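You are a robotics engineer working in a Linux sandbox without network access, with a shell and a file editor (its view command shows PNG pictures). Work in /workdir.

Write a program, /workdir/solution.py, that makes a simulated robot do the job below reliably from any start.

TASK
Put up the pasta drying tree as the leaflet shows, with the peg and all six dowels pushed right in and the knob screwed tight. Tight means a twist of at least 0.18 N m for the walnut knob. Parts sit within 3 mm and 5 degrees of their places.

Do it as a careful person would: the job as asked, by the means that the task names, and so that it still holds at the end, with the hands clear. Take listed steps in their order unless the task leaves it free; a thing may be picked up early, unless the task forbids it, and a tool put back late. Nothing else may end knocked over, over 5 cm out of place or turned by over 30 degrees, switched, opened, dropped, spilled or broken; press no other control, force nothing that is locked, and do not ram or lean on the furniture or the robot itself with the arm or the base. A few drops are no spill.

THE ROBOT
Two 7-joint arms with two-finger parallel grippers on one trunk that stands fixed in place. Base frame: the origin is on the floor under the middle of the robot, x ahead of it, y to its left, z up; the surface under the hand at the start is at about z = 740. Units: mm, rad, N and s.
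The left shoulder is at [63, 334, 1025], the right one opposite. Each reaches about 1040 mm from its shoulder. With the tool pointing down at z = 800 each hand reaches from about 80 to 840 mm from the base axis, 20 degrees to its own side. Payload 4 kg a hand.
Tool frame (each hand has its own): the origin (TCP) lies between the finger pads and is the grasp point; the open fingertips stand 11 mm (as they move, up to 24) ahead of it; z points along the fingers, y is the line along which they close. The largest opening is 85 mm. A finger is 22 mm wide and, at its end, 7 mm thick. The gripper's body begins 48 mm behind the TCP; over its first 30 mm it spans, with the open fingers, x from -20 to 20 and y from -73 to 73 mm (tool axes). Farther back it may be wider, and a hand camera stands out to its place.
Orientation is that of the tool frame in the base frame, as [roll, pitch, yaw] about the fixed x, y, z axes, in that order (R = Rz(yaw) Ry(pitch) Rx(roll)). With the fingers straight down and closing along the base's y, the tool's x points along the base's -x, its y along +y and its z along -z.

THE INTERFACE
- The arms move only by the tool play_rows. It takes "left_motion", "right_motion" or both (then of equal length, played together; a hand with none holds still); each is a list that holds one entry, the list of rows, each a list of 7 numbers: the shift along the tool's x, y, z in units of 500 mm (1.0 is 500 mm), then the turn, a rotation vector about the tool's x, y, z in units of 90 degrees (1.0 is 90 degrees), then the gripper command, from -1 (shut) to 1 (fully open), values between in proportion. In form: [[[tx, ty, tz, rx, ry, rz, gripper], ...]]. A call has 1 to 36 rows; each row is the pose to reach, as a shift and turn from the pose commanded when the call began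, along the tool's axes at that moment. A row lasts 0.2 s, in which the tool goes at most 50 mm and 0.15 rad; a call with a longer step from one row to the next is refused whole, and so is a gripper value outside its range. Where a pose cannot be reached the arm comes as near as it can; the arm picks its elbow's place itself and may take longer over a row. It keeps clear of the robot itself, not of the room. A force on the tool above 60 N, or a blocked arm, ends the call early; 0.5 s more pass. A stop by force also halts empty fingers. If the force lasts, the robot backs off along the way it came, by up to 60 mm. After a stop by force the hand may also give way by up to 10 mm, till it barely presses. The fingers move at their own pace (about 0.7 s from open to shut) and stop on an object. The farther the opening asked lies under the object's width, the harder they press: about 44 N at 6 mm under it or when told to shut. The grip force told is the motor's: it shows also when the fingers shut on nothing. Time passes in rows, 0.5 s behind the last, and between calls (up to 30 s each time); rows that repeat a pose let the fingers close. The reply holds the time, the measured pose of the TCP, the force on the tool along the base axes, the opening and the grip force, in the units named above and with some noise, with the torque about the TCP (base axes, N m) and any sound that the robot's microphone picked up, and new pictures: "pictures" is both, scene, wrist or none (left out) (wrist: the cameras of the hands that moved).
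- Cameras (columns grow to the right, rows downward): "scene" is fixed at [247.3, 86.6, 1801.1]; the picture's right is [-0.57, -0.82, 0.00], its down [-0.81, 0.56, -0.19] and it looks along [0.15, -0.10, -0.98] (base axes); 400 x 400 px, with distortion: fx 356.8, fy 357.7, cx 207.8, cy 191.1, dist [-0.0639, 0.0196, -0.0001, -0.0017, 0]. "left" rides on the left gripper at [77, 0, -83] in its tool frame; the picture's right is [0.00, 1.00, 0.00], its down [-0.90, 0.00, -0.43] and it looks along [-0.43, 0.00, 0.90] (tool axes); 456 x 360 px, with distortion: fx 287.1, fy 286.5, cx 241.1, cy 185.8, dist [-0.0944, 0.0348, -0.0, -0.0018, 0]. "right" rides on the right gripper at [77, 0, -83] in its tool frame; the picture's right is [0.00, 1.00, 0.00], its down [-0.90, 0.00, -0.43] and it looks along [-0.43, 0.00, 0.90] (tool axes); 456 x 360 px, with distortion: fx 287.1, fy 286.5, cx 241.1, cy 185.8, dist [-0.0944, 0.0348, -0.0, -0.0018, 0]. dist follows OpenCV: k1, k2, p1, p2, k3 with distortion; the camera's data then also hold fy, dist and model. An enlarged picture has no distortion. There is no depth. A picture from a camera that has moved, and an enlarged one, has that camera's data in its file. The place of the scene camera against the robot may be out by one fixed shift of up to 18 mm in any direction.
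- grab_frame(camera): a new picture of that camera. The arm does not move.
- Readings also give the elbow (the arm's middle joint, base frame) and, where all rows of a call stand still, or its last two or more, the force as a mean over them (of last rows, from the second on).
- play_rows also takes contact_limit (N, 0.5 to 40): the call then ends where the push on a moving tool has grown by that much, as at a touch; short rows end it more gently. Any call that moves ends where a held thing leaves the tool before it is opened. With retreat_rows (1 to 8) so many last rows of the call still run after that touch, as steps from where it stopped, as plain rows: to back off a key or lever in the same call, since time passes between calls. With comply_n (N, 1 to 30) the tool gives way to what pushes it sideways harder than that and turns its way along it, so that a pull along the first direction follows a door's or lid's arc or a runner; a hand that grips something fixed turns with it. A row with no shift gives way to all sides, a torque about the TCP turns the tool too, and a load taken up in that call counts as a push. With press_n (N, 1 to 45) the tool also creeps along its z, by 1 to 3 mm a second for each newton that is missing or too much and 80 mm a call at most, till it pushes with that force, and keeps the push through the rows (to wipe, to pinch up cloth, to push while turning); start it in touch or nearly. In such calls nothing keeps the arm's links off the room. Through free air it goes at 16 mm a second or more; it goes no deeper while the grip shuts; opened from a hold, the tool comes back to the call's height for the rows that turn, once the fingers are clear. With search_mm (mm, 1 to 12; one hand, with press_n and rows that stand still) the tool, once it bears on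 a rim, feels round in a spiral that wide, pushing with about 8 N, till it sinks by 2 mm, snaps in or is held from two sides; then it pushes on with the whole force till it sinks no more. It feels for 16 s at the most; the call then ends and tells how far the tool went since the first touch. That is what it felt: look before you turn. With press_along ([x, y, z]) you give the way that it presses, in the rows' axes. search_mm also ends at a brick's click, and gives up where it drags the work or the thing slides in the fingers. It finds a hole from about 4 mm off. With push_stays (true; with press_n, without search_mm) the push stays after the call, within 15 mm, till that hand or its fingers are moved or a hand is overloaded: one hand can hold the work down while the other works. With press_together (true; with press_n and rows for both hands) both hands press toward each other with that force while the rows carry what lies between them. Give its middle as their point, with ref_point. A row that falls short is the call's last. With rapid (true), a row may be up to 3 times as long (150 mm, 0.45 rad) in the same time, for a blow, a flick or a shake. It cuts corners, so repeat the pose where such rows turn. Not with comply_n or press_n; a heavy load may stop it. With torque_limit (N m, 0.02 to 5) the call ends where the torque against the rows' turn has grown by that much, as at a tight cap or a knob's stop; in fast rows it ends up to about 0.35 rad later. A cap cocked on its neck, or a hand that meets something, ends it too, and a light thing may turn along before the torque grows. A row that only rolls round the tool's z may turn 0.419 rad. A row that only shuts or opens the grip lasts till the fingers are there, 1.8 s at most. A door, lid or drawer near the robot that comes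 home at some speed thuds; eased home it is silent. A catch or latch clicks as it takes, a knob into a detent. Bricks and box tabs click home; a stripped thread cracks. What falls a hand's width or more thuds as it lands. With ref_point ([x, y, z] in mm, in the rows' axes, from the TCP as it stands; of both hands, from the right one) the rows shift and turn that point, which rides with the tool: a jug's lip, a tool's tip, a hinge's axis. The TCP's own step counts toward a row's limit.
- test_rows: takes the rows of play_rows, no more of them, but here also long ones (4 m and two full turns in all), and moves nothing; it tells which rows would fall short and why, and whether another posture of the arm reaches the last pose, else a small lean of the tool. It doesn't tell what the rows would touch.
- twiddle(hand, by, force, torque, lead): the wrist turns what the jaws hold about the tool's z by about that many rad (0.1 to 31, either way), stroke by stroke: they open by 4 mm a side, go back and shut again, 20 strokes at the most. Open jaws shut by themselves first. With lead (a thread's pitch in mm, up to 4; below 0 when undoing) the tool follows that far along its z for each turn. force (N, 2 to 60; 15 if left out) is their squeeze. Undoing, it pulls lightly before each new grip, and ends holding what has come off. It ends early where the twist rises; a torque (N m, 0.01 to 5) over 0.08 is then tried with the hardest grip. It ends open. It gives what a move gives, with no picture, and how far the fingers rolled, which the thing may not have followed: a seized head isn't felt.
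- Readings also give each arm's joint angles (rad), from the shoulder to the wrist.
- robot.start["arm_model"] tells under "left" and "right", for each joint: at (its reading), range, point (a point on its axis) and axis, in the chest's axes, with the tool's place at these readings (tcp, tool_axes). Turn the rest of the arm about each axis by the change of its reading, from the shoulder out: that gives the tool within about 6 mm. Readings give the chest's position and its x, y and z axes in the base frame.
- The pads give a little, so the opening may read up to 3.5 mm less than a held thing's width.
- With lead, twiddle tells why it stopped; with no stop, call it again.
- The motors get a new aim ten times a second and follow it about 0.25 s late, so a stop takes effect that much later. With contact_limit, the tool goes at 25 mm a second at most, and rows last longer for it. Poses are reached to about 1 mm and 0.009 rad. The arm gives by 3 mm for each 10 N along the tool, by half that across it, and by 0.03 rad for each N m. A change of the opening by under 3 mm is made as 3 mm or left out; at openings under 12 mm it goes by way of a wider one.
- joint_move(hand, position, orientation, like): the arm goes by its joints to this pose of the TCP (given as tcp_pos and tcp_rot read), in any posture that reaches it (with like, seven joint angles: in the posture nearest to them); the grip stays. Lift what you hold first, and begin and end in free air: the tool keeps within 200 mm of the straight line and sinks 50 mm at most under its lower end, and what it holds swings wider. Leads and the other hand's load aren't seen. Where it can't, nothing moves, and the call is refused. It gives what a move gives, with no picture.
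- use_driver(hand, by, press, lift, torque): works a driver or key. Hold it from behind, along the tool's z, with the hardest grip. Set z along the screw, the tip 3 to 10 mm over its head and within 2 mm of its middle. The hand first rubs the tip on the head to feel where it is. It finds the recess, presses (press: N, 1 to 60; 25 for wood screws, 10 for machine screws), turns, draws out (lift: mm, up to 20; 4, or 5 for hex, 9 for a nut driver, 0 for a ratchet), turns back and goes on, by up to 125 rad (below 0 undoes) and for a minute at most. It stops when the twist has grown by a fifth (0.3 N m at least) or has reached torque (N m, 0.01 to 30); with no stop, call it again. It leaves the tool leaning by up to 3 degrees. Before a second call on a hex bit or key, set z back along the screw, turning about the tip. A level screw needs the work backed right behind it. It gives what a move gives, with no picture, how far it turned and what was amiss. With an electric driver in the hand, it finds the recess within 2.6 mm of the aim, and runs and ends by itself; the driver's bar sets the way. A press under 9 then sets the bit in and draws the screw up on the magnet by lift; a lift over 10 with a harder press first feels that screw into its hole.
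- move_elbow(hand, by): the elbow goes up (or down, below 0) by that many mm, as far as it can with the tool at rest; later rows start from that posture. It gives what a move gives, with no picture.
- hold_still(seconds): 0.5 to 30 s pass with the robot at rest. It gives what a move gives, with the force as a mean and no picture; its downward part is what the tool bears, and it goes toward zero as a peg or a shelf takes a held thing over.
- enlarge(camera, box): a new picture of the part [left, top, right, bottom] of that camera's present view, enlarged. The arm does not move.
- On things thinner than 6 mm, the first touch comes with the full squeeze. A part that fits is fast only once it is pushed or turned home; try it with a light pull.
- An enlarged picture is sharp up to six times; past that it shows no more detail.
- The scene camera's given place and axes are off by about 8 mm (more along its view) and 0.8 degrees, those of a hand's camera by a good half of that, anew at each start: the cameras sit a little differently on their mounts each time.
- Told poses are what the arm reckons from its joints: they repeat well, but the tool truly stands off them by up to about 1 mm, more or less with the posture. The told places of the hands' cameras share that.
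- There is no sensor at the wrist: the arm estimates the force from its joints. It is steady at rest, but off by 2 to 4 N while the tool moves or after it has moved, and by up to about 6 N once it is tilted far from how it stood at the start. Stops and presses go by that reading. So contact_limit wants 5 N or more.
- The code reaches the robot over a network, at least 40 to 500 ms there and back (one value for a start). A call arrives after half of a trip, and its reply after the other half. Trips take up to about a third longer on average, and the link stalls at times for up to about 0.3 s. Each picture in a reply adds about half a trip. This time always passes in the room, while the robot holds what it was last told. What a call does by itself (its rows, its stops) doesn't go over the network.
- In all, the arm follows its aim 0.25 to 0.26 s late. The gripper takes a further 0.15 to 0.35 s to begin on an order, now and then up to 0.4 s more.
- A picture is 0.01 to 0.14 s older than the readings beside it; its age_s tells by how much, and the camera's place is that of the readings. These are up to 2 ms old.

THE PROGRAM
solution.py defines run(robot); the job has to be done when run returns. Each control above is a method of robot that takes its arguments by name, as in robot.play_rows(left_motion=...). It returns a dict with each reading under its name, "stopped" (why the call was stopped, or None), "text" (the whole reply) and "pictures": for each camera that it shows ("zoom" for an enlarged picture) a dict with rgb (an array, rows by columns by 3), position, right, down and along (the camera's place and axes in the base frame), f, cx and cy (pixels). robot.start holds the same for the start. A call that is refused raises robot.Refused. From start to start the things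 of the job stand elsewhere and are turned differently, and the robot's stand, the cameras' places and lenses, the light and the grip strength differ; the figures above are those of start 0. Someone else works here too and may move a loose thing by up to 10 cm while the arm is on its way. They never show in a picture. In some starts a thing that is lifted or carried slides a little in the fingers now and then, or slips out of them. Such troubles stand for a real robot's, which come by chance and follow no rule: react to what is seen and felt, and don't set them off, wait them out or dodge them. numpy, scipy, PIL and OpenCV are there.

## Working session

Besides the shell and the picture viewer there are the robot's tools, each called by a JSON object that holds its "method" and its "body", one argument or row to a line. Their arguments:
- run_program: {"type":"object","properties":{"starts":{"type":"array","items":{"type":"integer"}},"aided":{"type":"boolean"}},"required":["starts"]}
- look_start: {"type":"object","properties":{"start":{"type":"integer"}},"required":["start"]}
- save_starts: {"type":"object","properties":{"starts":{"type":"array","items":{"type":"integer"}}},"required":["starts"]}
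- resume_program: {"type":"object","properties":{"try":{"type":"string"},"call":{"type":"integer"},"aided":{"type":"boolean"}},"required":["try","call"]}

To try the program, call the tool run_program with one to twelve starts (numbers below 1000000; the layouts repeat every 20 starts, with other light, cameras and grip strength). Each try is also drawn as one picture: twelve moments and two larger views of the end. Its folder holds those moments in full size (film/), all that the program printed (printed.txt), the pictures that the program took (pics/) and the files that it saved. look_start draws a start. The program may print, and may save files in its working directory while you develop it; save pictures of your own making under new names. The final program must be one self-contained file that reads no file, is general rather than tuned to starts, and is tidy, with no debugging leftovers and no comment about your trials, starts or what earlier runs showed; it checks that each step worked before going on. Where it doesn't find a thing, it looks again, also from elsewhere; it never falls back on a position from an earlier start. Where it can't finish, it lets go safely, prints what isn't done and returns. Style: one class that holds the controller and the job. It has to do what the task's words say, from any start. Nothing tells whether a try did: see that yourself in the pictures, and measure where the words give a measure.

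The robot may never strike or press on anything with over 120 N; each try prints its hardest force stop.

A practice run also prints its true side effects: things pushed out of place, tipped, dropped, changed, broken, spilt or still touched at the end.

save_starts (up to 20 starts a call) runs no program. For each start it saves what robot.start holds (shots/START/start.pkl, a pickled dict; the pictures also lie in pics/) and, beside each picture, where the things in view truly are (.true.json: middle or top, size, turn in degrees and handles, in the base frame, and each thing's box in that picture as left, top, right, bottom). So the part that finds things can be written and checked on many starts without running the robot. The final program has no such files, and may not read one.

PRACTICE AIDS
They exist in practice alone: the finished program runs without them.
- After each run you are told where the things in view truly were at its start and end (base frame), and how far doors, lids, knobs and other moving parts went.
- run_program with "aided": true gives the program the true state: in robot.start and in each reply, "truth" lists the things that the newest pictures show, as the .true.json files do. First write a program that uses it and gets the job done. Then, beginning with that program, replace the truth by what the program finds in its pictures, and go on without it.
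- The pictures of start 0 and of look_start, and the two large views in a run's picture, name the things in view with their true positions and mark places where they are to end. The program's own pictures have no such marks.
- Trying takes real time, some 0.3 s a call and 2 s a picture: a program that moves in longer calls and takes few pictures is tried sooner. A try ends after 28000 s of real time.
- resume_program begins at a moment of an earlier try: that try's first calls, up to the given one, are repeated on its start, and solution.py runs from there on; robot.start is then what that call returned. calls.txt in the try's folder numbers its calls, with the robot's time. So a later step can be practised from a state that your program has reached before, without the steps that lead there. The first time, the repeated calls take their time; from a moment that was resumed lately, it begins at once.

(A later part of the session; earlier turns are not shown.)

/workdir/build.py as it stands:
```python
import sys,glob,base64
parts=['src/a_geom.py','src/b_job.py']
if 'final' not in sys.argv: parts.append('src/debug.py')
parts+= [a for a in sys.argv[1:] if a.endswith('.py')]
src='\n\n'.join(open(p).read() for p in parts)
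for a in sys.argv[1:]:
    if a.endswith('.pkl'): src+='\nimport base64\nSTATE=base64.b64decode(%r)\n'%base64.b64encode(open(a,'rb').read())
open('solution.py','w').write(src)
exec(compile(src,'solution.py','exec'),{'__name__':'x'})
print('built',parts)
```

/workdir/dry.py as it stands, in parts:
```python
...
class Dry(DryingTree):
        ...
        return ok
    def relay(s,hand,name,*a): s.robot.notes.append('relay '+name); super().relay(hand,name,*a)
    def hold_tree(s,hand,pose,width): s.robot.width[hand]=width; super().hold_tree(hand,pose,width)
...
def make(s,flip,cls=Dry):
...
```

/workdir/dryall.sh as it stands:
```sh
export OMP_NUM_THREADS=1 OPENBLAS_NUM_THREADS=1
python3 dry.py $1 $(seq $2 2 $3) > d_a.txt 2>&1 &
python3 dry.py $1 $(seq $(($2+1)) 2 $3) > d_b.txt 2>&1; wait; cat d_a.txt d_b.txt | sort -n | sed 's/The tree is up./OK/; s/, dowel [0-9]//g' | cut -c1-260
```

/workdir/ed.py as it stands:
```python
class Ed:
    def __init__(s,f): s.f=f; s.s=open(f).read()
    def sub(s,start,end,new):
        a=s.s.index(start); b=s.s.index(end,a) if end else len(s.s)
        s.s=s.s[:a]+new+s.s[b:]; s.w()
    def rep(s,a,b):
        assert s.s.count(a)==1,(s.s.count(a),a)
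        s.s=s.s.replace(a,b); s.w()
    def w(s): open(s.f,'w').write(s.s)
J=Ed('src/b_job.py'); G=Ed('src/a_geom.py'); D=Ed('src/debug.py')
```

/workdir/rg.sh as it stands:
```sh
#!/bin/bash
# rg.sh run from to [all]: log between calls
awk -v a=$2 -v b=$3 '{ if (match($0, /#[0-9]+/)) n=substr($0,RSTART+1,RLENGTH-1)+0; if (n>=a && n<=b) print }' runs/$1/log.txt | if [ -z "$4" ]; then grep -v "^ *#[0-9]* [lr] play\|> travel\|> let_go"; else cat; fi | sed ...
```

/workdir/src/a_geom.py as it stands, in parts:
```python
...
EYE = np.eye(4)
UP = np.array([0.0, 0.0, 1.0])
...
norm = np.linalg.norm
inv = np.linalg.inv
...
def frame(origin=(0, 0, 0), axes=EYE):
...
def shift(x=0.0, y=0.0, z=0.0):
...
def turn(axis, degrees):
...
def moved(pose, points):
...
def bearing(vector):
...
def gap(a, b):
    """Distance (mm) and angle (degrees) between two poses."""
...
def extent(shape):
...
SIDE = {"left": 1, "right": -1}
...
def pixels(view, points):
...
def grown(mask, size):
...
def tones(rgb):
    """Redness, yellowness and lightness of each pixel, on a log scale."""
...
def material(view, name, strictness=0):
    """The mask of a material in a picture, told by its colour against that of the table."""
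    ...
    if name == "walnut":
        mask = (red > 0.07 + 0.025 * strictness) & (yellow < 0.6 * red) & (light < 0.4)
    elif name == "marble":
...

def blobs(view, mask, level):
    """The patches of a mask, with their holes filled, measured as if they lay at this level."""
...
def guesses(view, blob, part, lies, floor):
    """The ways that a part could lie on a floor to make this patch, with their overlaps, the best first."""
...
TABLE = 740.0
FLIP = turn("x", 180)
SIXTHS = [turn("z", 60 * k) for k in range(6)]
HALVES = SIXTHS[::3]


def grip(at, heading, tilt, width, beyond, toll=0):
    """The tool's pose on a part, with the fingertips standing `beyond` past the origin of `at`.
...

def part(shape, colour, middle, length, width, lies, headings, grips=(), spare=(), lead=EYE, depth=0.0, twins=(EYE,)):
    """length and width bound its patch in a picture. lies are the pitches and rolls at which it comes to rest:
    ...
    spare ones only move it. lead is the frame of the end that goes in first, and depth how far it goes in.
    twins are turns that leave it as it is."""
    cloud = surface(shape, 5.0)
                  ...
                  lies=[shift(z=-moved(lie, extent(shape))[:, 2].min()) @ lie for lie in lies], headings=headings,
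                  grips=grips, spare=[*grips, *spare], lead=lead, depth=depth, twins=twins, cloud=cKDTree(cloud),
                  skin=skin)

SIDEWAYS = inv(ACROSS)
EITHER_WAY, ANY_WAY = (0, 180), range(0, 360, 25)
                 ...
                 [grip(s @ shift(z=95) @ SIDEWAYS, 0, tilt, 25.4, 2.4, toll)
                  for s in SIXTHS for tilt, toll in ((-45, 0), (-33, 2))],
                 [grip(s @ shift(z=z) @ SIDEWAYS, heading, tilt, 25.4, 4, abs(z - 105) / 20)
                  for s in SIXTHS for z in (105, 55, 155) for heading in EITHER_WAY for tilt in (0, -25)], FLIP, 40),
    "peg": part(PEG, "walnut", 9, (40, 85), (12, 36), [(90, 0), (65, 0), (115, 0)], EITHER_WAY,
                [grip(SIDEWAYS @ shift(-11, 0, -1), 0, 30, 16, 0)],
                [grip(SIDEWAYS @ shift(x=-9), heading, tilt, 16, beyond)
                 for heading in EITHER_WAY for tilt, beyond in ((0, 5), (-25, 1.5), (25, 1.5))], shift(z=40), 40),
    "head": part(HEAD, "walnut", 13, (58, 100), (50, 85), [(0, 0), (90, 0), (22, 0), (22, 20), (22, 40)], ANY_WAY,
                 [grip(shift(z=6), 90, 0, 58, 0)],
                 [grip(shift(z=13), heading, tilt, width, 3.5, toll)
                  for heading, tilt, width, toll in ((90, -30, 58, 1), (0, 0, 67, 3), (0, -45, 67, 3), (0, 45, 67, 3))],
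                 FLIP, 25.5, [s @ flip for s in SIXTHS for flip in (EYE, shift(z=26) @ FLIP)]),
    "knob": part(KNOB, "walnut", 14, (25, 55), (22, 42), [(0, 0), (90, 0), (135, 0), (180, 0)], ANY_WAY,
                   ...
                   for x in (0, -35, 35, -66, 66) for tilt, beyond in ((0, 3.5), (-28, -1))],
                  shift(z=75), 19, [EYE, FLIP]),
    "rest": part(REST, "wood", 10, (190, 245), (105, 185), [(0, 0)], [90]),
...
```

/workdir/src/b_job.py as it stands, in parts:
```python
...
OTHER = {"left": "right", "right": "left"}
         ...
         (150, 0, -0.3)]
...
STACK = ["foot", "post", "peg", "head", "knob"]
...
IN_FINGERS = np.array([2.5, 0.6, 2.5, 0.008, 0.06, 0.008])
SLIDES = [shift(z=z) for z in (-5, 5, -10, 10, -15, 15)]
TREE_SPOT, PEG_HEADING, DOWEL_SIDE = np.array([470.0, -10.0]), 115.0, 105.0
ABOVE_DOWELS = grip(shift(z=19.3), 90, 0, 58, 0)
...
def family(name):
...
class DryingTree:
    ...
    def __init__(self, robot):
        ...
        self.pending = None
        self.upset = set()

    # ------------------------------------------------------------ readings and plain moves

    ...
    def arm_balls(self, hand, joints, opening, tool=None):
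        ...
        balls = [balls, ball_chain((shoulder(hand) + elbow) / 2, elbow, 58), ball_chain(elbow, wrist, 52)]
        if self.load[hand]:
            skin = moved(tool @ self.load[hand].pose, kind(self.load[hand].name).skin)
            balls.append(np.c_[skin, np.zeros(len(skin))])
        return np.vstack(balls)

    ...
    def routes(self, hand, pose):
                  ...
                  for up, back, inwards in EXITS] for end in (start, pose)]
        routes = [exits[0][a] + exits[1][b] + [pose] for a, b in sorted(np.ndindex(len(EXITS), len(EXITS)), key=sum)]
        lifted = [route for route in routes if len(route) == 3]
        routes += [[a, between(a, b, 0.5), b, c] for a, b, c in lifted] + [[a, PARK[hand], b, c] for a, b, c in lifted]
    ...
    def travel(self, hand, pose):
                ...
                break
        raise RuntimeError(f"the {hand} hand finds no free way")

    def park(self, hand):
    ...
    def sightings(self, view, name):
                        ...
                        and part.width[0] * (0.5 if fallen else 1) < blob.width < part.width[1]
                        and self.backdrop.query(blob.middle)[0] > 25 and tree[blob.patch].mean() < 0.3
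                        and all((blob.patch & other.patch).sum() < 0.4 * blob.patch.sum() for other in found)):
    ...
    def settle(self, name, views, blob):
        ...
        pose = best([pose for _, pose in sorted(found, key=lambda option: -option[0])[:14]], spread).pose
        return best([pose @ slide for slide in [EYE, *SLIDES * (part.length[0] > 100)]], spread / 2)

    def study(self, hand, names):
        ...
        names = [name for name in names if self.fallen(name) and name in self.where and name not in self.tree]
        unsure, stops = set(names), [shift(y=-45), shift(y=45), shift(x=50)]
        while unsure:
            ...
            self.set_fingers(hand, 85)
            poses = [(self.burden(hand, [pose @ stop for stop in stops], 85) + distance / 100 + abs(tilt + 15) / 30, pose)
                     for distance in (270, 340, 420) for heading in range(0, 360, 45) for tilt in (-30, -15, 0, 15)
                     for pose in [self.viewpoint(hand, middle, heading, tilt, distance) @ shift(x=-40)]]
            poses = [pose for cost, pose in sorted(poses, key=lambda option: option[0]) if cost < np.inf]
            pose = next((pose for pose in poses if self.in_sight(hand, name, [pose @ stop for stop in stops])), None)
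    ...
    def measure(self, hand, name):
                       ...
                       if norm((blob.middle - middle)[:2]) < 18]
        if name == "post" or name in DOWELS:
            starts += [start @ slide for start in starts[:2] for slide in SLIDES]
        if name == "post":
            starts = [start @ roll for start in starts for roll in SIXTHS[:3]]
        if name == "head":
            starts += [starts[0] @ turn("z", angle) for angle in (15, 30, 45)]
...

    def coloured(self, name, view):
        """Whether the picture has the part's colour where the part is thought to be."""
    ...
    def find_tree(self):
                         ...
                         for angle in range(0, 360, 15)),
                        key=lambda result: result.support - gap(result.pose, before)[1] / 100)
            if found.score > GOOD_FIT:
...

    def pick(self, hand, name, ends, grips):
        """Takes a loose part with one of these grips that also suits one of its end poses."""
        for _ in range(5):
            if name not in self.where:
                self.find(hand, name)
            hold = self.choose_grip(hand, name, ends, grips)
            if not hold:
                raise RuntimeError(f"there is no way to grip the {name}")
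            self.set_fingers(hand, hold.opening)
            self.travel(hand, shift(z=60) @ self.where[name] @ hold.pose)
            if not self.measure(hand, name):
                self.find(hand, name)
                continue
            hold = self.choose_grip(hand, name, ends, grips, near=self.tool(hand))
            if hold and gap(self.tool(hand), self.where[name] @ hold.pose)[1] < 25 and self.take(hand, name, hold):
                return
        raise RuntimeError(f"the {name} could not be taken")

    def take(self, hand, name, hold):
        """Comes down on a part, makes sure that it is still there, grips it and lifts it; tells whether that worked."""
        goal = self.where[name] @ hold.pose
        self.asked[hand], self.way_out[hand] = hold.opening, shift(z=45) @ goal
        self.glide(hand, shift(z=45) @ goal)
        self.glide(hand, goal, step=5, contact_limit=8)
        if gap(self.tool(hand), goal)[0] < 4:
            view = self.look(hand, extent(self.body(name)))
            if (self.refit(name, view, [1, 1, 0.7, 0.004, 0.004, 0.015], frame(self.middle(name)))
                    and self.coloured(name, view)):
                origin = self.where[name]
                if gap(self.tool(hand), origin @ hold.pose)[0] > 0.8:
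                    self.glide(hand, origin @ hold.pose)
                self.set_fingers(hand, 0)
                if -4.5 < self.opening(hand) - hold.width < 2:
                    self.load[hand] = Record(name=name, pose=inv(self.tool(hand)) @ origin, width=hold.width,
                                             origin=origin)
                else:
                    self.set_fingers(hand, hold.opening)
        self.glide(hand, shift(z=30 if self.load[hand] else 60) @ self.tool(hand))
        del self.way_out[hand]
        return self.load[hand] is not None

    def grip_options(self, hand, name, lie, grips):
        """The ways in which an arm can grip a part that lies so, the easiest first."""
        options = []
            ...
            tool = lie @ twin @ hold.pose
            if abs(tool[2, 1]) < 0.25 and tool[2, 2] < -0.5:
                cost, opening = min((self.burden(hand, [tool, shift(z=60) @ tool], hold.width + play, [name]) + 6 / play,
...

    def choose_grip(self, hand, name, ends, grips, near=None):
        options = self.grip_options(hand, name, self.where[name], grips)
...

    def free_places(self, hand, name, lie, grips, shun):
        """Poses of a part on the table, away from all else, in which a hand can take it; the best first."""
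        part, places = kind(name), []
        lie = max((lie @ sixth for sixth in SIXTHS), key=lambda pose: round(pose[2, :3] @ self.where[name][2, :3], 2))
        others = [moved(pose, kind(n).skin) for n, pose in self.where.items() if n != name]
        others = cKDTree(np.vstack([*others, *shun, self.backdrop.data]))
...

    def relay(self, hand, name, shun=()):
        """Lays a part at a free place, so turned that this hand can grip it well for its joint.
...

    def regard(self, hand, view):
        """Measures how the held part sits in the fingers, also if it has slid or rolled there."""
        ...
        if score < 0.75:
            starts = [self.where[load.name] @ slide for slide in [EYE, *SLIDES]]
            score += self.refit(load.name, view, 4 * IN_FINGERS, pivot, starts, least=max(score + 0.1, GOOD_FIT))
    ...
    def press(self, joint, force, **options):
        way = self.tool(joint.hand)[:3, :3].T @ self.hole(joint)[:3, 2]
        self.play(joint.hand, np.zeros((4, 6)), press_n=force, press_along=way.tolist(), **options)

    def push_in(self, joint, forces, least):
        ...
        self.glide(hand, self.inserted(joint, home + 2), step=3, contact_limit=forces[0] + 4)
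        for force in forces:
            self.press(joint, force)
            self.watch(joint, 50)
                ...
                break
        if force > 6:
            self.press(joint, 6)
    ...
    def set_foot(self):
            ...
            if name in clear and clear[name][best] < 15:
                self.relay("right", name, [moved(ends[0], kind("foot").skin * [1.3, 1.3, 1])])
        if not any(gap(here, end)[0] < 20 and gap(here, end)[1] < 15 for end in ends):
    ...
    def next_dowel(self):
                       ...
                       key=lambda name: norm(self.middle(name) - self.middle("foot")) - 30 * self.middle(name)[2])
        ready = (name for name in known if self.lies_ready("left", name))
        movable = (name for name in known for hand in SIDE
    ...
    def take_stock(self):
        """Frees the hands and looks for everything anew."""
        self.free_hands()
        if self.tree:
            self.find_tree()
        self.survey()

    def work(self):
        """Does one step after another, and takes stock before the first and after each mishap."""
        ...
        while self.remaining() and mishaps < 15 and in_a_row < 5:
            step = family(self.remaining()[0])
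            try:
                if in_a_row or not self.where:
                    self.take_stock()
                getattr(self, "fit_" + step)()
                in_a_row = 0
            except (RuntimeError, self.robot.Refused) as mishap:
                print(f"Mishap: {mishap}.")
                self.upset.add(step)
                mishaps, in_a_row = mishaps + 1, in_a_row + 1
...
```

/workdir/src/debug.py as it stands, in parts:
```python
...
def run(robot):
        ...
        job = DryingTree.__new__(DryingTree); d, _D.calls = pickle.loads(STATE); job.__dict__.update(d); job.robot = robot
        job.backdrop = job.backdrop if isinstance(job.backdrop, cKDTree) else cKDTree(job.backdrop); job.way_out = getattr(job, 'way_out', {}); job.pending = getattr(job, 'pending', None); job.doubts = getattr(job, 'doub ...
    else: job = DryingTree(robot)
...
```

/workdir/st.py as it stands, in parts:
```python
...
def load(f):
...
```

```bash
cd /workdir && ./rg.sh 032_start9 880 1145 | grep -v "> search\|> study\|seen #[0-9]* {}\|squeeze\|head True\|take_stock\|free_hands\|survey\|^!!\|depth" | cut -c1-130; tail -3 runs/032_start9/log.txt | cut -c1-300
```

```text
fit #881 dowel 5 True score 0.82 at [459.9 150.9 970.3] moved [-0.1  0.5  0.6] rot [-0.1 -0.   0. ]
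> finish_dowel() #894
fit #896 dowel 5 True score 0.87 at [464.2 128.9 968.8] moved [-1.8  5.  -0. ] rot [-0.  -0.   0.3]
> push_by_end(..) #896
> dowel_end(..) #896
fit #902 dowel 5 True score 0.93 at [464.  128.8 969.1] moved [-0.2 -0.1  0.3] rot [-0.  -0.  -0.1]
fit #917 dowel 5 True score 0.89 at [465.9 123.6 968.8] moved [ 1.6 -4.9 -0.3] rot [0.  0.  0.1]
> fit_dowel() #919
> turn_tree([ 14.5 -25.1  13. ]) #919
> hold_tree(right, [487.7  42.1 995.4], 58) #924
> brace([ 14.5 -25.1  13. ]) #930
> start_dowel(dowel 6) #938
> bring(left, dowel 6, 8) #938
> pick(left, dowel 6, .., ..) #938
fit #943 dowel 6 True score 0.97 at [477.6 418.1 760.8] moved [ 0.1 -0.2  0.1] rot [ 0.  -0.   0.1]
fit #947 dowel 6 True score 0.82 at [477.8 418.4 760.8] moved [ 0.3  0.2 -0. ] rot [ 0. -0.  0.]
Mishap: the dowel 6 has left the fingers. #950
> find_tree() #960
seen #974 {'dowel 3': [479.0, 413.0, 761.0], 'dowel 6': [469.0, 129.0, 745.0], 'rest': [490.0, 333.0, 750.0]}
settled #988 dowel 3 score 0.95 at [476.8 415.1 762.8] axis [1.   0.06 0.05]
settled #999 dowel 6 score 0.95 at [470.1 131.6 744.6] axis [ 1.   -0.03  0.  ]
> fit_dowel() #1000
> turn_tree([ 14.5 -25.1  13. ]) #1000
> brace([ 14.5 -25.1  13. ]) #1000
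> start_dowel(dowel 3) #1006
> bring(left, dowel 3, 8) #1006
> pick(left, dowel 3, .., ..) #1006
fit #1011 dowel 3 True score 0.95 at [477.  415.  762.9] moved [ 0.3 -0.2  0.1] rot [ 0. -0.  0.]
fit #1015 dowel 3 True score 0.86 at [476.9 415.1 763.2] moved [-0.2  0.2  0.3] rot [ 0.  0. -0.]
> line_up(..) #1018
fit #1021 dowel 3 True score 0.84 at [460.3 150.7 968.8] moved [-0.2  1.  -1.4] rot [0.7 0.2 0. ]
> finish_dowel() #1034
fit #1036 dowel 3 True score 0.87 at [464.9 127.7 968.5] moved [ 0.6  0.1 -0.1] rot [-0.1 -0.  -0.6]
> fit_dowel() #1038
> turn_tree([29. -0. 13.]) #1038
> hold_tree(right, [488.2  42.3 995.5], 58) #1043
> relay(left, dowel 6) #1049
> carry(left, dowel 6, .., ..) #1050
> pick(left, dowel 6, .., ..) #1050
Mishap: the left hand finds no free way. #1051
> find_tree() #1053
seen #1067 {'dowel 6': [467.0, 128.0, 745.0], 'rest': [490.0, 330.0, 750.0]}
settled #1078 dowel 6 score 0.95 at [470.2 131.4 745.3] axis [ 1.   -0.03 -0.  ]
> fit_dowel() #1082
> turn_tree([29. -0. 13.]) #1082
> relay(left, dowel 6) #1082
> carry(left, dowel 6, .., ..) #1082
> pick(left, dowel 6, .., ..) #1082
Mishap: the left hand finds no free way. #1083
> find_tree() #1083
seen #1097 {'dowel 6': [464.0, 128.0, 745.0], 'rest': [490.0, 331.0, 750.0]}
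settled #1108 dowel 6 score 0.91 at [470.1 131.5 745.5] axis [ 1.   -0.03 -0.01]
> fit_dowel() #1112
> turn_tree([29. -0. 13.]) #1112
> relay(left, dowel 6) #1112
> carry(left, dowel 6, .., ..) #1112
> pick(left, dowel 6, .., ..) #1112
Mishap: the left hand finds no free way. #1113
> find_tree() #1113
seen #1127 {'dowel 6': [469.0, 128.0, 745.0], 'rest': [490.0, 331.0, 750.0]}
settled #1138 dowel 6 score 0.92 at [470.2 131.3 744.7] axis [ 1.   -0.03  0.  ]
> fit_dowel() #1142
> turn_tree([29. -0. 13.]) #1142
> relay(left, dowel 6) #1142
> carry(left, dowel 6, .., ..) #1142
> pick(left, dowel 6, .., ..) #1142
Mishap: the left hand finds no free way. #1143
> find_tree() #1143
Error SystemError('dev limit') [('find_tree', 1073), ('tour', 946), ('set_fingers', 666), ('play', 654), ('_o', 1723)]
    > travel(right, [ 290. -440. 1130.]) #1143
  > find_tree() #1143
Error SystemError('dev limit') [('find_tree', 1073), ('tour', 946), ('set_fingers', 666), ('play', 654), ('_o', 1723)]
```

```bash
cd /workdir && cat > p.py <<'EOF'
from ed import *
# doubles
G.rep('''lead=EYE, depth=0.0, twins=(EYE,)):''', '''lead=EYE, depth=0.0, twins=(EYE,),
         doubles=(EYE,)):''')
G.rep('''    twins are turns that leave it as it is."""''', '''    twins are turns that leave it as it is, and doubles are moves that change its picture but little."""''')
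G.rep('''twins=twins, cloud=cKDTree(cloud),
                  skin=skin)''', '''twins=twins, doubles=doubles,
                  cloud=cKDTree(cloud), skin=skin)''')
G.rep('''for heading in EITHER_WAY for tilt in (0, -25)], FLIP, 40),''', '''for heading in EITHER_WAY for tilt in (0, -25)], FLIP, 40,
                 doubles=[end @ slide @ s for end in (EYE, shift(z=190) @ FLIP) for slide in SLIDES for s in SIXTHS[:3]]),''')
G.rep('''[s @ flip for s in SIXTHS for flip in (EYE, shift(z=26) @ FLIP)]),''', '''[s @ flip for s in SIXTHS for flip in (EYE, shift(z=26) @ FLIP)],
                 [turn("z", angle) for angle in (0, 15, 30, 45)]),''')
G.rep('''shift(z=75), 19, [EYE, FLIP]),''', '''shift(z=75), 19, [EYE, FLIP], SLIDES),''')
G.rep('HALVES = SIXTHS[::3]\n', 'HALVES = SIXTHS[::3]\nSLIDES = [shift(z=z) for z in (0, -5, 5, -10, 10, -15, 15)]\n')
J.rep('SLIDES = [shift(z=z) for z in (-5, 5, -10, 10, -15, 15)]\n', '')
J.rep('for slide in [EYE, *SLIDES]]', 'for slide in SLIDES]')
J.rep('best([pose @ slide for slide in [EYE, *SLIDES * (part.length[0] > 100)]], spread / 2)', 'best([pose @ double for double in part.doubles], spread / 2)')
J.sub('        if name == "post" or name in DOWELS:', '    def coloured', '''        self.refit(name, view, ON_TABLE, frame(middle), starts, least=0)
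        starts = [self.where[name] @ double for double in part.doubles]
        return self.refit(name, view, ON_TABLE, frame(self.middle(name)), starts) and self.coloured(name, view)

''')
J.sub('            poses = [(self.burden(hand, [pose @ stop', '            poses = [pose for cost', '''            poses = [(self.burden(hand, [pose @ stop for stop in stops], 85) + more / 100 + abs(tilt + 15) / 30, pose)
                     for more, heading, tilt in product((0, 70, 150), range(0, 360, 45), (-30, -15, 0, 15))
                     for pose in [self.viewpoint(hand, middle, heading, tilt, max(1.5 * part.length[1], 270) + more)]]
''')
J.rep('set(names), [shift(y=-45), shift(y=45), shift(x=50)]', 'set(names), [shift(-35, -45), shift(-35, 45), shift(x=15)]')
# sightings
J.rep('''and self.backdrop.query(blob.middle)[0] > 25 and tree[blob.patch].mean() < 0.3''',
'''and self.backdrop.query(np.linspace(blob.middle, view.camera[:3, 3], 40))[0].min() > 20
                        and tree[blob.patch].mean() < 0.3''')
G.rep('''(yellow < 0.6 * red) & (light < 0.4)''', '''(yellow < 0.6 * red) & (light + red * (strictness > 0) < 0.4)''')
# heading prior
J.rep('result.support - gap(result.pose, before)[1] / 100', 'result.support - 0.5 * min(gap(result.pose, before)[1], 60)')
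J.rep('''        self.free_hands()
        if self.tree:
            self.find_tree()
''', '''        self.free_hands()
        if len(self.tree) > 1:
            self.find_tree()
        else:
            self.tree = []
''')
J.rep('''            step = family(self.remaining()[0])
            try:
                if in_a_row or not self.where:
                    self.take_stock()
                getattr(self, "fit_" + step)()
''', '''            try:
                if in_a_row or not self.where:
                    self.take_stock()
                getattr(self, "fit_" + family(self.remaining()[0]))()
''')
J.rep('self.upset.add(step)', 'self.upset.update(map(family, self.remaining()[:1]))')
# push
J.rep('np.zeros((4, 6)), press_n=force', 'np.zeros((8, 6)), press_n=force')
J.sub('        for force in forces:\n', '        if force > 6:', '''        for force in (*forces, forces[-1]):
            self.press(joint, force)
            self.watch(joint, 50)
            gone = (self.tool(hand)[:3, 3] - mouth) @ way
            depth = min(self.depth(joint), gone + 10)
            if depth > home - 0.8 or min(depth, gone) < 6:
                break
''')
# balks
J.rep("        self.upset = set()\n", "        self.upset = set()\n        self.balks = []\n")
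J.rep('''            if abs(tool[2, 1]) < 0.25 and tool[2, 2] < -0.5:''', '''            if (abs(tool[2, 1]) < 0.25 and tool[2, 2] < -0.5
                    and all(max(gap(tool, pose)) > 4 for balked, pose in self.balks if balked == hand)):''')
J.sub('    def pick(self', '    def take(self', '''    def pick(self, hand, name, ends, grips):
        """Takes a loose part with one of these grips that also suits one of its end poses.
        Grips that have failed are noted as balks and not tried again."""
        for _ in range(7):
            if name not in self.where:
                self.find(hand, name)
            hold = self.choose_grip(hand, name, ends, grips)
            if not hold:
                raise RuntimeError(f"there is no way to grip the {name}")
            self.set_fingers(hand, hold.opening)
            if not next(self.routes(hand, shift(z=60) @ self.where[name] @ hold.pose), None):
                self.balks.append((hand, self.where[name] @ hold.pose))
                continue
            self.travel(hand, shift(z=60) @ self.where[name] @ hold.pose)
            if not self.measure(hand, name):
                self.find(hand, name)
                continue
            hold = self.choose_grip(hand, name, ends, grips, near=self.tool(hand))
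            if hold and gap(self.tool(hand), self.where[name] @ hold.pose)[1] < 25 and self.take(hand, name, hold):
                return
        raise RuntimeError(f"the {name} could not be taken")

''')
J.sub('    def take(self', '    def grip_options', '''    def take(self, hand, name, hold):
        """Comes down on a part, makes sure that it is still there, grips it and lifts it; tells whether that worked."""
        goal = self.where[name] @ hold.pose
        self.asked[hand], self.way_out[hand] = hold.opening, shift(z=45) @ goal
        self.glide(hand, shift(z=45) @ goal)
        self.glide(hand, goal, step=5, contact_limit=8)
        arrived = gap(self.tool(hand), goal)[0] < 4
        view = self.look(hand, extent(self.body(name)))
        there = self.refit(name, view, [1, 1, 0.7, 0.004, 0.004, 0.015], frame(self.middle(name)))
        if there and self.coloured(name, view):
            origin = self.where[name]
            if arrived:
                if gap(self.tool(hand), origin @ hold.pose)[0] > 0.8:
                    self.glide(hand, origin @ hold.pose)
                self.set_fingers(hand, 0)
            if arrived and -4.5 < self.opening(hand) - hold.width < 2:
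                self.load[hand] = Record(name=name, pose=inv(self.tool(hand)) @ origin, width=hold.width, origin=origin)
            else:
                self.set_fingers(hand, hold.opening)
                self.balks.append((hand, goal))
        self.glide(hand, shift(z=30 if self.load[hand] else 60) @ self.tool(hand))
        del self.way_out[hand]
        return self.load[hand] is not None

''')
J.rep('''        lie = max((lie @ sixth for sixth in SIXTHS), key=lambda pose: round(pose[2, :3] @ self.where[name][2, :3], 2))
''', '''        if name == "post":
            lie = max((lie @ sixth for sixth in SIXTHS), key=lambda pose: pose[2, :3] @ self.where[name][2, :3])
''')
# exits away from the tree
J.rep('''        routes = [exits[0][a] + exits[1][b] + [pose] for a, b in sorted(np.ndindex(len(EXITS), len(EXITS)), key=sum)]
''', '''        for end, ways in zip((start, pose), exits) if len(self.tree) > 3 else ():
            aside = turn("z", bearing(end[:3, 3] - self.middle("foot")))[:3, 0]
            ways += [[frame(far * aside + up * UP) @ end] for far, up in ((90, 20), (170, 40))]
        routes = [exits[0][a] + exits[1][b] + [pose] for a, b in sorted(np.ndindex(*map(len, exits)), key=sum)]
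''')
D.rep("job.upset = getattr(job, 'upset', set())", "job.upset = getattr(job, 'upset', set()); job.balks = getattr(job, 'balks', [])")
EOF
python3 p.py && python3 build.py && cat > t11.py <<'EOF'
from views import *
j=load('runs/032_start11/state_384*'); j.upset={'knob'}
for c in (379,382,418,432):
    h='left' if c==432 else 'right'
    v=getview(piccall('runs/032_start11',c),h,j.mount[h],tone=j.table_tone[h]); print(c,[(b.middle.round(),round(b.guesses[0].overlap,2)) for b in j.sightings(v,'knob')])
EOF
python3 t11.py
```

```text
built ['src/a_geom.py', 'src/b_job.py', 'src/debug.py']
379 []
382 []
418 []
432 []
```

```bash
cd /workdir && cat >> t11.py <<'EOF'
for c in (379,418):
    v=getview(piccall('runs/032_start11',c),'right',j.mount['right'],tone=j.table_tone['right'])
    u=pixels(v,np.array([240,-278,757.])).astype(int); print(u, v.tones[u[1]-12:u[1]+22:3,u[0]].round(2).tolist())
    for s in (0,1,-1):
        for b in blobs(v,material(v,'walnut',s),756):
            if b.patch[u[1],u[0]]:
                around = grown(b.patch, 15) & ~grown(b.patch, 7); g=material(v,'table')|material(v,'marble')|v.blind
                print(s,b.whole,round(b.length),round(b.width),g[around].mean().round(2),guesses(v,b,kind('knob'),kind('knob').lies,740)[0].overlap)
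EOF
python3 t11.py | tail -9
```

```text
432 []
[301 247] [[-0.009999999776482582, -0.019999999552965164, -0.25], [0.10999999940395355, -0.009999999776482582, -0.4000000059604645], [0.23999999463558197, 0.009999999776482582, -0.4300000071525574], [0.23999999463558197, 0.009999999776482582, -0.2800000011920929], [0.25, 0.05000000074505806, -0.28999999165534973], [0.3700000047683716, 0.1599999964237213, -0.47999998927116394], [0.46000000834465027, 0.20999999344348907, -0.6700000166893005], [0.49000000953674316, 0.23999999463558197, -0.38999998569488525], [0.47999998927116394, 0.25, -0.029999999329447746], [0.4099999964237213, 0.20999999344348907, -0.019999999552965164], [0.3799999952316284, 0.18000000715255737, -0.36000001430511475], [0.28999999165534973, -0.009999999776482582, -1.190000057220459]]
0 False 329 85 1.0 0.07031416969437915
1 False 327 84 0.99 0.0765639589169001
-1 False 329 104 1.0 0.0653386454183267
[197 253] [[-0.0, -0.019999999552965164, -0.2800000011920929], [0.14000000059604645, 0.03999999910593033, -0.5099999904632568], [0.3400000035762787, 0.12999999523162842, -0.7400000095367432], [0.5400000214576721, 0.20999999344348907, -1.2799999713897705], [0.3499999940395355, 0.14000000059604645, -0.6899999976158142], [0.3400000035762787, 0.10999999940395355, -0.4399999976158142], [0.4000000059604645, 0.1599999964237213, -0.6200000047683716], [0.25999999046325684, 0.07000000029802322, -0.4300000071525574], [0.07999999821186066, 0.009999999776482582, -0.15000000596046448], [0.25, 0.09000000357627869, -0.1899999976158142], [0.41999998688697815, 0.18000000715255737, -0.9599999785423279], [0.2800000011920929, 0.07999999821186066, -1.4199999570846558]]
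0 False 440 220 0.99 0.006762212353653613
1 False 344 217 0.63 0.06699805489518046
-1 False 439 221 0.99 0.0037875109255122853
```

```bash
cd /workdir && python3 - <<'EOF'
from ed import *
G.rep('(light + red * (strictness > 0) < 0.4)', '(light < 0.4)')
EOF
cat > dry4.py <<'EOF'
"""kinematic trial of picking up fallen parts"""
from dry import *
import copy
def clone(j):
    r=j.robot; st=r.start; r.start=None; k=copy.deepcopy(j); r.start=st; return k
def trial(j,name,rng):
    part=kind(name); k=clone(j); o=k.middle(name); t=k.middle('foot')
    others=cKDTree(np.vstack([moved(p,kind(n).cloud.data) for n,p in k.where.items() if n!=name]+[k.backdrop.data]))
    while 1:
        at=o+rng.uniform(0,.9)*(t-o)+rng.normal(size=3)*45
        li={'knob':rng.choice([0,1,1,2,3]),'head':rng.choice([0,0,1])}.get(name,0)
        pose=shift(*at[:2],TABLE)@turn('z',rng.uniform(0,360))@part.lies[li]@(SIXTHS[rng.integers(6)] if name=='post' else EYE)
        pts=moved(pose,part.cloud.data)
        if others.query(pts)[0].min()>2.5 and pts[:,0].min()>255 and norm((at-t)[:2])>80: break
    k.where[name]=pose; k.upset.add(family(name)); k.robot.notes=[]; msgs=[]; n0=len(k.tree)
    if name in DOWELS: k.next_dowel=lambda:name
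    for a in range(5):
        try:
            k.free_hands(); getattr(k,'fit_'+family(name))(); break
        except RuntimeError as e: msgs.append(str(e))
    if msgs or VERB: print(S,name,len(j.tree),'lie',li,at[:2].round(),round(bearing(pose[:3,2])),'from tree %.0f'%norm((at-t)[:2]),'gap %.0f'%others.query(pts)[0].min(),'OK' if len(k.tree)>n0 else 'FAIL',len(msgs),list(dict.fromkeys(msgs)),[x for x in dict.fromkeys(k.robot.notes) if 'toll' not in x],flush=True)
    if len(k.tree)==n0: pickle.dump((S,name,pose,n0),open('fail_%d_%s_%d.pkl'%(S,family(name),n0),'wb'))
    return len(k.tree)>n0
VERB=0
if __name__=='__main__':
  tot={}
  for S in map(int,sys.argv[2:]):
    j=make(S,1); rng=np.random.default_rng(S+100*int(sys.argv[1])); j.take_stock()
    while j.remaining():
        name=j.remaining()[0]; name=j.next_dowel() if name in DOWELS else name
        if name!='foot' and len(j.tree) not in (6,7,9): tot.setdefault(family(name),[]).append(trial(j,name,rng))
        getattr(j,'fit_'+family(name))()
  print({k:(sum(v),len(v)) for k,v in tot.items()})
EOF
export OMP_NUM_THREADS=1 OPENBLAS_NUM_THREADS=1; (python3 dry4.py 0 $(seq 0 2 19) > d_a.txt 2>&1 & python3 dry4.py 0 $(seq 1 2 19) > d_b.txt 2>&1; wait); cat d_a.txt d_b.txt | cut -c1-230
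```

```text
Still running in the background as job /tmp/bash_jobs.1000/6de036c5abc7 (pid 8145).
```

```bash
cd /workdir && cat d_a.txt d_b.txt | sed "s/there is no way to grip the/nogrip/g; s/hand finds no free way/noway/g" | cut -c1-200
```

```text
0 knob 4 lie 1 [416.  -8.] -60 from tree 106 gap 8 FAIL 5 ['nogrip knob'] ['relay knob']
4 dowel 4 8 lie 0 [451. 318.] 111 from tree 320 gap 7 FAIL 5 ['nogrip dowel 4'] ['relay dowel 4']
6 knob 4 lie 1 [ 564. -142.] 150 from tree 117 gap 20 FAIL 5 ['the right noway'] ['relay knob']
10 head 3 lie 1 [ 406. -126.] 56 from tree 149 gap 52 FAIL 5 ['nogrip head'] ['relay head']
16 post 1 lie 0 [414. -52.] 56 from tree 125 gap 27 FAIL 5 ['nogrip post'] []
16 dowel 6 10 lie 0 [381. 290.] -114 from tree 249 gap 11 FAIL 5 ['the left noway'] ['relay dowel 6']
{'post': (9, 10), 'peg': (10, 10), 'head': (9, 10), 'knob': (8, 10), 'dowel': (28, 30)}
15 post 1 lie 0 [ 572. -205.] 53 from tree 245 gap 63 FAIL 5 ['nogrip post'] []
15 peg 2 lie 0 [512. -69.] 27 from tree 106 gap 8 FAIL 5 ['nogrip peg'] ['relay peg']
{'post': (9, 10), 'peg': (9, 10), 'head': (10, 10), 'knob': (10, 10), 'dowel': (30, 30)}
```

```bash
cd /workdir && python3 - <<'EOF'
from ed import *
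G.rep("for s in SIXTHS for tilt, toll in ((-45, 0), (-33, 2))],", "for s in SIXTHS for tilt, toll in ((-45, 0), (-33, 2), (-54, 4), (-20, 4))],")
EOF
cat > dry5.py <<'EOF'
from dry4 import *
import traceback
S,name,pose,n0=pickle.load(open(sys.argv[1],'rb')); f='pre_%d_%d.pkl'%(S,n0)
j=make(S,1)
try: j.__dict__.update(pickle.load(open(f,'rb'))[0]); j.robot.r=pickle.load(open(f,'rb'))[1]
except FileNotFoundError:
    j.take_stock()
    while len(j.tree)<n0: getattr(j,'fit_'+family(j.remaining()[0]))()
    pickle.dump(({k:v for k,v in j.__dict__.items() if k not in('robot','last')},j.robot.r),open(f,'wb'))
j.where[name]=pose; j.upset.add(family(name))
if name in DOWELS: j.next_dowel=lambda:name
tr=Dry.travel
def travel(s,h,p):
    try: tr(s,h,p)
    except RuntimeError:
        print('  noway',h,'from',s.tool(h)[:3,3].round(),s.tool(h)[:3,2].round(2),'to',p[:3,3].round(),p[:3,2].round(2),p[:3,0].round(2),s.posture(h,p),[x.name for x in traceback.extract_stack()][-5:-1]); raise
Dry.travel=travel
for a in range(2):
    try: j.free_hands(); getattr(j,'fit_'+family(name))(); print(sys.argv[1],'OK',j.robot.notes[-3:]); break
    except RuntimeError as e: print(sys.argv[1],e,[(h,len(j.grip_options(h,name,j.where[name],kind(name).spare))) for h in SIDE],len(j.balks))
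EOF
export OMP_NUM_THREADS=1 OPENBLAS_NUM_THREADS=1; ls fail_*.pkl | xargs -P2 -n1 python3 dry5.py 2>&1 | cut -c1-260
```

```text
fail_10_head_3.pkl there is no way to grip the head [('left', 0), ('right', 0)] 0
fail_10_head_3.pkl there is no way to grip the head [('left', 0), ('right', 0)] 0
fail_0_knob_4.pkl there is no way to grip the knob [('left', 1), ('right', 2)] 0
fail_0_knob_4.pkl there is no way to grip the knob [('left', 1), ('right', 2)] 0
fail_15_peg_2.pkl there is no way to grip the peg [('left', 0), ('right', 0)] 0
fail_15_peg_2.pkl there is no way to grip the peg [('left', 0), ('right', 0)] 0
fail_15_post_1.pkl there is no way to grip the post [('left', 0), ('right', 14)] 0
fail_15_post_1.pkl there is no way to grip the post [('left', 0), ('right', 14)] 0
fail_16_post_1.pkl there is no way to grip the post [('left', 16), ('right', 15)] 0
fail_16_post_1.pkl there is no way to grip the post [('left', 16), ('right', 15)] 0
  noway left from [349. 218. 798.] [ 0.19  0.43 -0.88] to [560.  22. 793.] [ 0.    0.47 -0.88] [0.   0.88 0.47] namespace(joints=array([ 0.65,  1.19, -0.28,  0.79,  0.59,  1.58, -2.49]), cost=np.float64(0.0373489272178715)) ['relay', 'relay', 'carry', 'put_dow
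fail_16_dowel_10.pkl the left hand finds no free way [('left', 15), ('right', 0)] 0
  noway left from [349. 218. 798.] [ 0.19  0.43 -0.88] to [560.  22. 793.] [ 0.    0.47 -0.88] [0.   0.88 0.47] namespace(joints=array([ 0.65,  1.19, -0.28,  0.79,  0.59,  1.58, -2.49]), cost=np.float64(0.03734892721787175)) ['relay', 'relay', 'carry', 'put_do
fail_16_dowel_10.pkl the left hand finds no free way [('left', 15), ('right', 0)] 0
fail_4_dowel_8.pkl there is no way to grip the dowel 4 [('left', 0), ('right', 0)] 0
fail_4_dowel_8.pkl there is no way to grip the dowel 4 [('left', 0), ('right', 0)] 0
  noway right from [ 605. -171.  801.] [-0.25 -0.43 -0.87] to [ 616. -180.  789.] [-0.87  0.   -0.5 ] [-0.5   0.    0.87] None ['relay', 'relay', 'carry', 'put_down']
fail_6_knob_4.pkl the right hand finds no free way [('left', 0), ('right', 13)] 0
  noway right from [ 605. -171.  800.] [-0.25 -0.43 -0.87] to [ 616. -180.  789.] [-0.87  0.   -0.5 ] [-0.5   0.    0.87] None ['relay', 'relay', 'carry', 'put_down']
fail_6_knob_4.pkl the right hand finds no free way [('left', 0), ('right', 13)] 0
```

```bash
cd /workdir && grep -h "settled.* head\|settled.* knob\|settled.* post\|settled.* peg" runs/032_start*/log.txt | awk '{print $3,$5,$(NF-2),$(NF-1),$NF}' | tr -d '[]' | sort | awk '{printf "%s %s z%s; ", $1,$2,$NF}'; cat > d8.py <<'EOF'
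from dry4 import *
for S in (15,16,0,12,13,2):
    j=make(S,1)
    j.take_stock(); j.fit_foot(); print(S,j.where['foot'][:2,3].round())
    for hand in SIDE:
      for roll in range(6):
        out=[]
        for tilt in (-54,-45,-33,-20):
            g=grip(SIXTHS[roll] @ shift(z=95) @ SIDEWAYS, 0, tilt, 25.4, 2.4)
            e=j.seats('post')[0]; out.append('%5.1f'%j.burden(hand,[shift(z=z)@e@g.pose for z in (0,65)],25,['post','foot']))
        if hand=='right': print('   ',hand,round(bearing((e@g.pose)[:3,2])),*out)
EOF
python3 d8.py
```

```text
head 0.64 z1.; head 0.66 z1.; head 0.67 z1.; head 0.73 z1.; head 0.74 z1.; head 0.80 z1.; head 0.81 z1.; knob 0.46 z0.04; knob 0.51 z-0.01; knob 0.52 z0.02; knob 0.54 z-1.; knob 0.54 z0.03; knob 0.54 z-1.; knob 0.55 z0.02; knob 0.55 z-0.01; knob 0.56 z1.; knob 0.56 z-1.; knob 0.59 z-1.; knob 0.60 z1.; knob 0.61 z-1.; knob 0.61 z-1.; knob 0.63 z1.; knob 0.65 z1.; peg 0.59 z0.02; peg 0.60 z0.01; peg 0.64 z0.; peg 0.67 z0.01; peg 0.69 z0.01; peg 0.71 z-0.; peg 0.71 z0.; peg 0.72 z0.01; peg 0.72 z0.01; peg 0.73 z0.; peg 0.74 z-0.; peg 0.76 z-0.01; peg 0.76 z0.03; peg 0.83 z-0.; post 0.71 z-0.; post 0.75 z-0.01; post 0.76 z-0.; post 0.77 z-0.; post 0.77 z0.; post 0.78 z-0.01; post 0.79 z-0.; post 0.79 z-0.; post 0.85 z-0.; post 0.87 z-0.01; post 0.90 z-0.; post 0.93 z-0.; 15 [425. -10.]
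    right -65   0.1   0.3   1.1   inf
    right -5   0.1   0.2   inf   inf
    right 55   0.9   1.5   inf   inf
    right 115   0.1   0.1   0.1   0.1
    right 175   0.3   1.1   inf   inf
    right -125   inf   inf   inf   inf
16 [336.  45.]
    right -74   0.4   inf   inf   inf
    right -14   inf   inf   inf   inf
    right 46   1.0   inf   inf   inf
    right 106   0.1   0.1   0.1   0.1
    right 166   0.1   0.1   0.2   0.7
    right -134   inf   inf   inf   inf
0 [521. -22.]
    right 115   0.1   0.1   0.1   0.1
    right 175   inf   inf   inf   inf
    right -125   inf   inf   inf   inf
    right -65   0.1   0.3   0.6   1.4
    right -5   0.1   0.2   0.1   0.7
    right 55   0.3   0.5   0.7   1.1
12 [414. -72.]
    right -65   0.1   0.1   0.3   inf
    right -5   0.3   0.8   inf   inf
    right 55   1.4   inf   inf   inf
    right 115   0.1   0.1   0.1   0.1
    right 175   0.2   0.6   inf   inf
    right -125   0.8   inf   inf   inf
13 [440.  80.]
    right 115   0.1   0.1   0.1   0.1
    right 175   inf   inf   inf   inf
    right -125   inf   inf   inf   inf
    right -65   0.6   1.6   inf   inf
    right -5   0.1   0.1   0.3   inf
    right 55   0.4   0.5   1.0   inf
2 [380. -53.]
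    right -76   0.1   0.3   0.9   inf
    right -16   0.2   inf   inf   inf
    right 44   inf   inf   inf   inf
    right 104   0.1   0.1   0.1   0.1
    right 164   0.1   0.1   0.4   1.2
    right -136   0.7   inf   inf   inf
```

```bash
cd /workdir && cat > p.py <<'EOF'
from ed import *
J.sub('    def choose_grip', '    def free_places', '''    def awkwardness(self, hand, name, hold, ends):
        """How awkward it is to bring a part in this grip to the easiest of its end poses."""
        skip = [name, *self.tree] if name in STACK[1:] + DOWELS and ends[0][2, 3] > TABLE + 35 else [name]
        return min(self.burden(hand, [shift(z=z) @ end @ hold.pose for z in (0, 25)], hold.width, skip) for end in ends)

    def choose_grip(self, hand, name, ends, grips, near=None):
        options = self.grip_options(hand, name, self.where[name], grips)
        for hold in options:
            hold.cost += self.awkwardness(hand, name, hold, ends)
            hold.cost += 0 if near is None else gap(hold.lie @ hold.pose, near)[1] / 30
        hold = min(options, key=lambda option: option.cost, default=None)
        if hold and hold.cost < np.inf:
            self.where[name] = hold.lie
            return hold

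    def carry(self, hand, name, ends, grips):
        """Moves a loose part to whichever of these poses suits the arm."""
        self.pick(hand, name, ends, grips)
        load = self.load[hand]
        ends = sorted(ends, key=lambda end: gap(end, load.origin)[1] / 200 + self.burden(
            hand, [shift(z=z) @ end @ inv(load.pose) for z in (3, 25)], load.width + 16))
        free = (end for end in ends if next(self.routes(hand, shift(z=25) @ end @ inv(load.pose)), None))
        self.put_down(hand, next(free, ends[0]))

''')
J.rep('''        skip = [name, *self.tree] if name in STACK[1:] + DOWELS and ends[0][2, 3] > TABLE + 35 else [name]
''', '''        skip = [name] if ends[0][2, 3] < TABLE + 20 else [name, *self.tree]
''')
J.sub('    def relay(self', '    def regard', '''    def relay(self, hand, name, grips, shun=()):
        """Lays a part at a free place, so turned that this hand can take it with one of these grips.
        A head or knob that can't be set upright in one go is laid on its side first."""
        part = kind(name)
        righting = [hold for hold in part.spare if hold.pose[2, 2] < -0.5]
        for lie, next_grips in zip(part.lies, [grips, righting] if name in ("head", "knob") else [grips]):
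            places = self.free_places(hand, name, lie, next_grips, shun)
            for ends, carrier in product((places[:4], places[4:]), (hand, OTHER[hand])):
                if ends and self.choose_grip(carrier, name, ends, part.spare):
                    self.park(OTHER[carrier])
                    self.carry(carrier, name, ends, part.spare)
                    self.study(carrier, [name])
                    return self.park(carrier)
        raise RuntimeError(f"there is no way to grip the {name}")

    def lies_ready(self, hand, name, grips):
        return any(hold.cost < 10 for hold in self.grip_options(hand, name, self.where[name], grips))

    def lay_ready(self, hand, name):
        """Makes sure that a part lies where and how a hand can grip it for its joint."""
        grips = kind(name).grips
        if name == "post":
            grips = [hold for hold in grips if self.awkwardness(hand, name, hold, self.seats(name)) < np.inf]
        if name not in self.where:
            self.find(hand, name)
        for _ in range(3):
            if not self.lies_ready(hand, name, grips):
                self.relay(hand, name, grips)

''')
J.rep('self.lies_ready("left", name))', 'self.lies_ready("left", name, kind(name).grips))')
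J.rep('self.relay("right", name, [moved(', 'self.relay("right", name, kind(name).grips, [moved(')
J.rep('''                break
        raise RuntimeError(f"the {hand} hand finds no free way")''', '''                break
        if self.load[hand]:
            self.balks.append((hand, self.load[hand].origin @ inv(self.load[hand].pose)))
        raise RuntimeError(f"the {hand} hand finds no free way")''')
G.rep('''                 [grip(shift(z=13), heading, tilt, width, 3.5, toll)
                  for heading, tilt, width, toll in ((90, -30, 58, 1), (0, 0, 67, 3), (0, -45, 67, 3), (0, 45, 67, 3))],''',
'''                 [grip(shift(z=13), 90, -30, 58, 3.5, 1),
                  *(grip(shift(z=13), 0, tilt, 67, 3.5, 3) for tilt in (-90, -45, 0, 45, 90))],''')
G.rep('''                [grip(SIDEWAYS @ shift(x=-9), heading, tilt, 16, beyond)
                 for heading in EITHER_WAY for tilt, beyond in ((0, 5), (-25, 1.5), (25, 1.5))], shift(z=40), 40),''',
'''                [grip(SIDEWAYS @ shift(x=x), heading, tilt, width, beyond, toll)
                 for x, width, toll in ((-9, 16, 0), (28, 6.5, 4)) for heading in EITHER_WAY
                 for tilt, beyond in ((0, 5), (-25, 1.5), (25, 1.5))], shift(z=40), 40),''')
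EOF
python3 p.py; python3 build.py; export OMP_NUM_THREADS=1 OPENBLAS_NUM_THREADS=1; ls fail_*.pkl | xargs -P2 -n1 python3 dry5.py 2>&1 | cut -c1-160 | uniq
```

```text
built ['src/a_geom.py', 'src/b_job.py', 'src/debug.py']
fail_10_head_3.pkl OK ['head toll', 'relay head', 'head toll']
fail_0_knob_4.pkl there is no way to grip the knob [('left', 1), ('right', 2)] 0
fail_15_post_1.pkl OK ['relay post']
fail_15_peg_2.pkl OK ['relay peg', 'peg toll']
fail_16_post_1.pkl OK ['relay post', 'post toll']
fail_4_dowel_8.pkl there is no way to grip the dowel 4 [('left', 0), ('right', 0)] 0
fail_16_dowel_10.pkl OK ['relay dowel 6', 'dowel 6 toll', 'dowel 6 toll']
fail_6_knob_4.pkl OK ['knob toll', 'relay knob', 'knob toll']
```

```bash
cd /workdir && cat > p.py <<'EOF'
from ed import *
J.sub('        skip = [name] if ends', '    def choose_grip', '''        return min(self.burden(hand, [shift(z=z) @ end @ hold.pose for z in (0, 25)], hold.width, [name, "foot"])
                   for end in ends)

''')
EOF
python3 p.py; python3 build.py e9.py; sed -i 's/^    def relay(s,hand,name,\*a)/    def relay(s,hand,name,*a)/' dry.py; (bash dryall.sh 1 0 19 > dry_033.txt 2>&1 &)
```

```text
built ['src/a_geom.py', 'src/b_job.py', 'src/debug.py', 'e9.py']
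```

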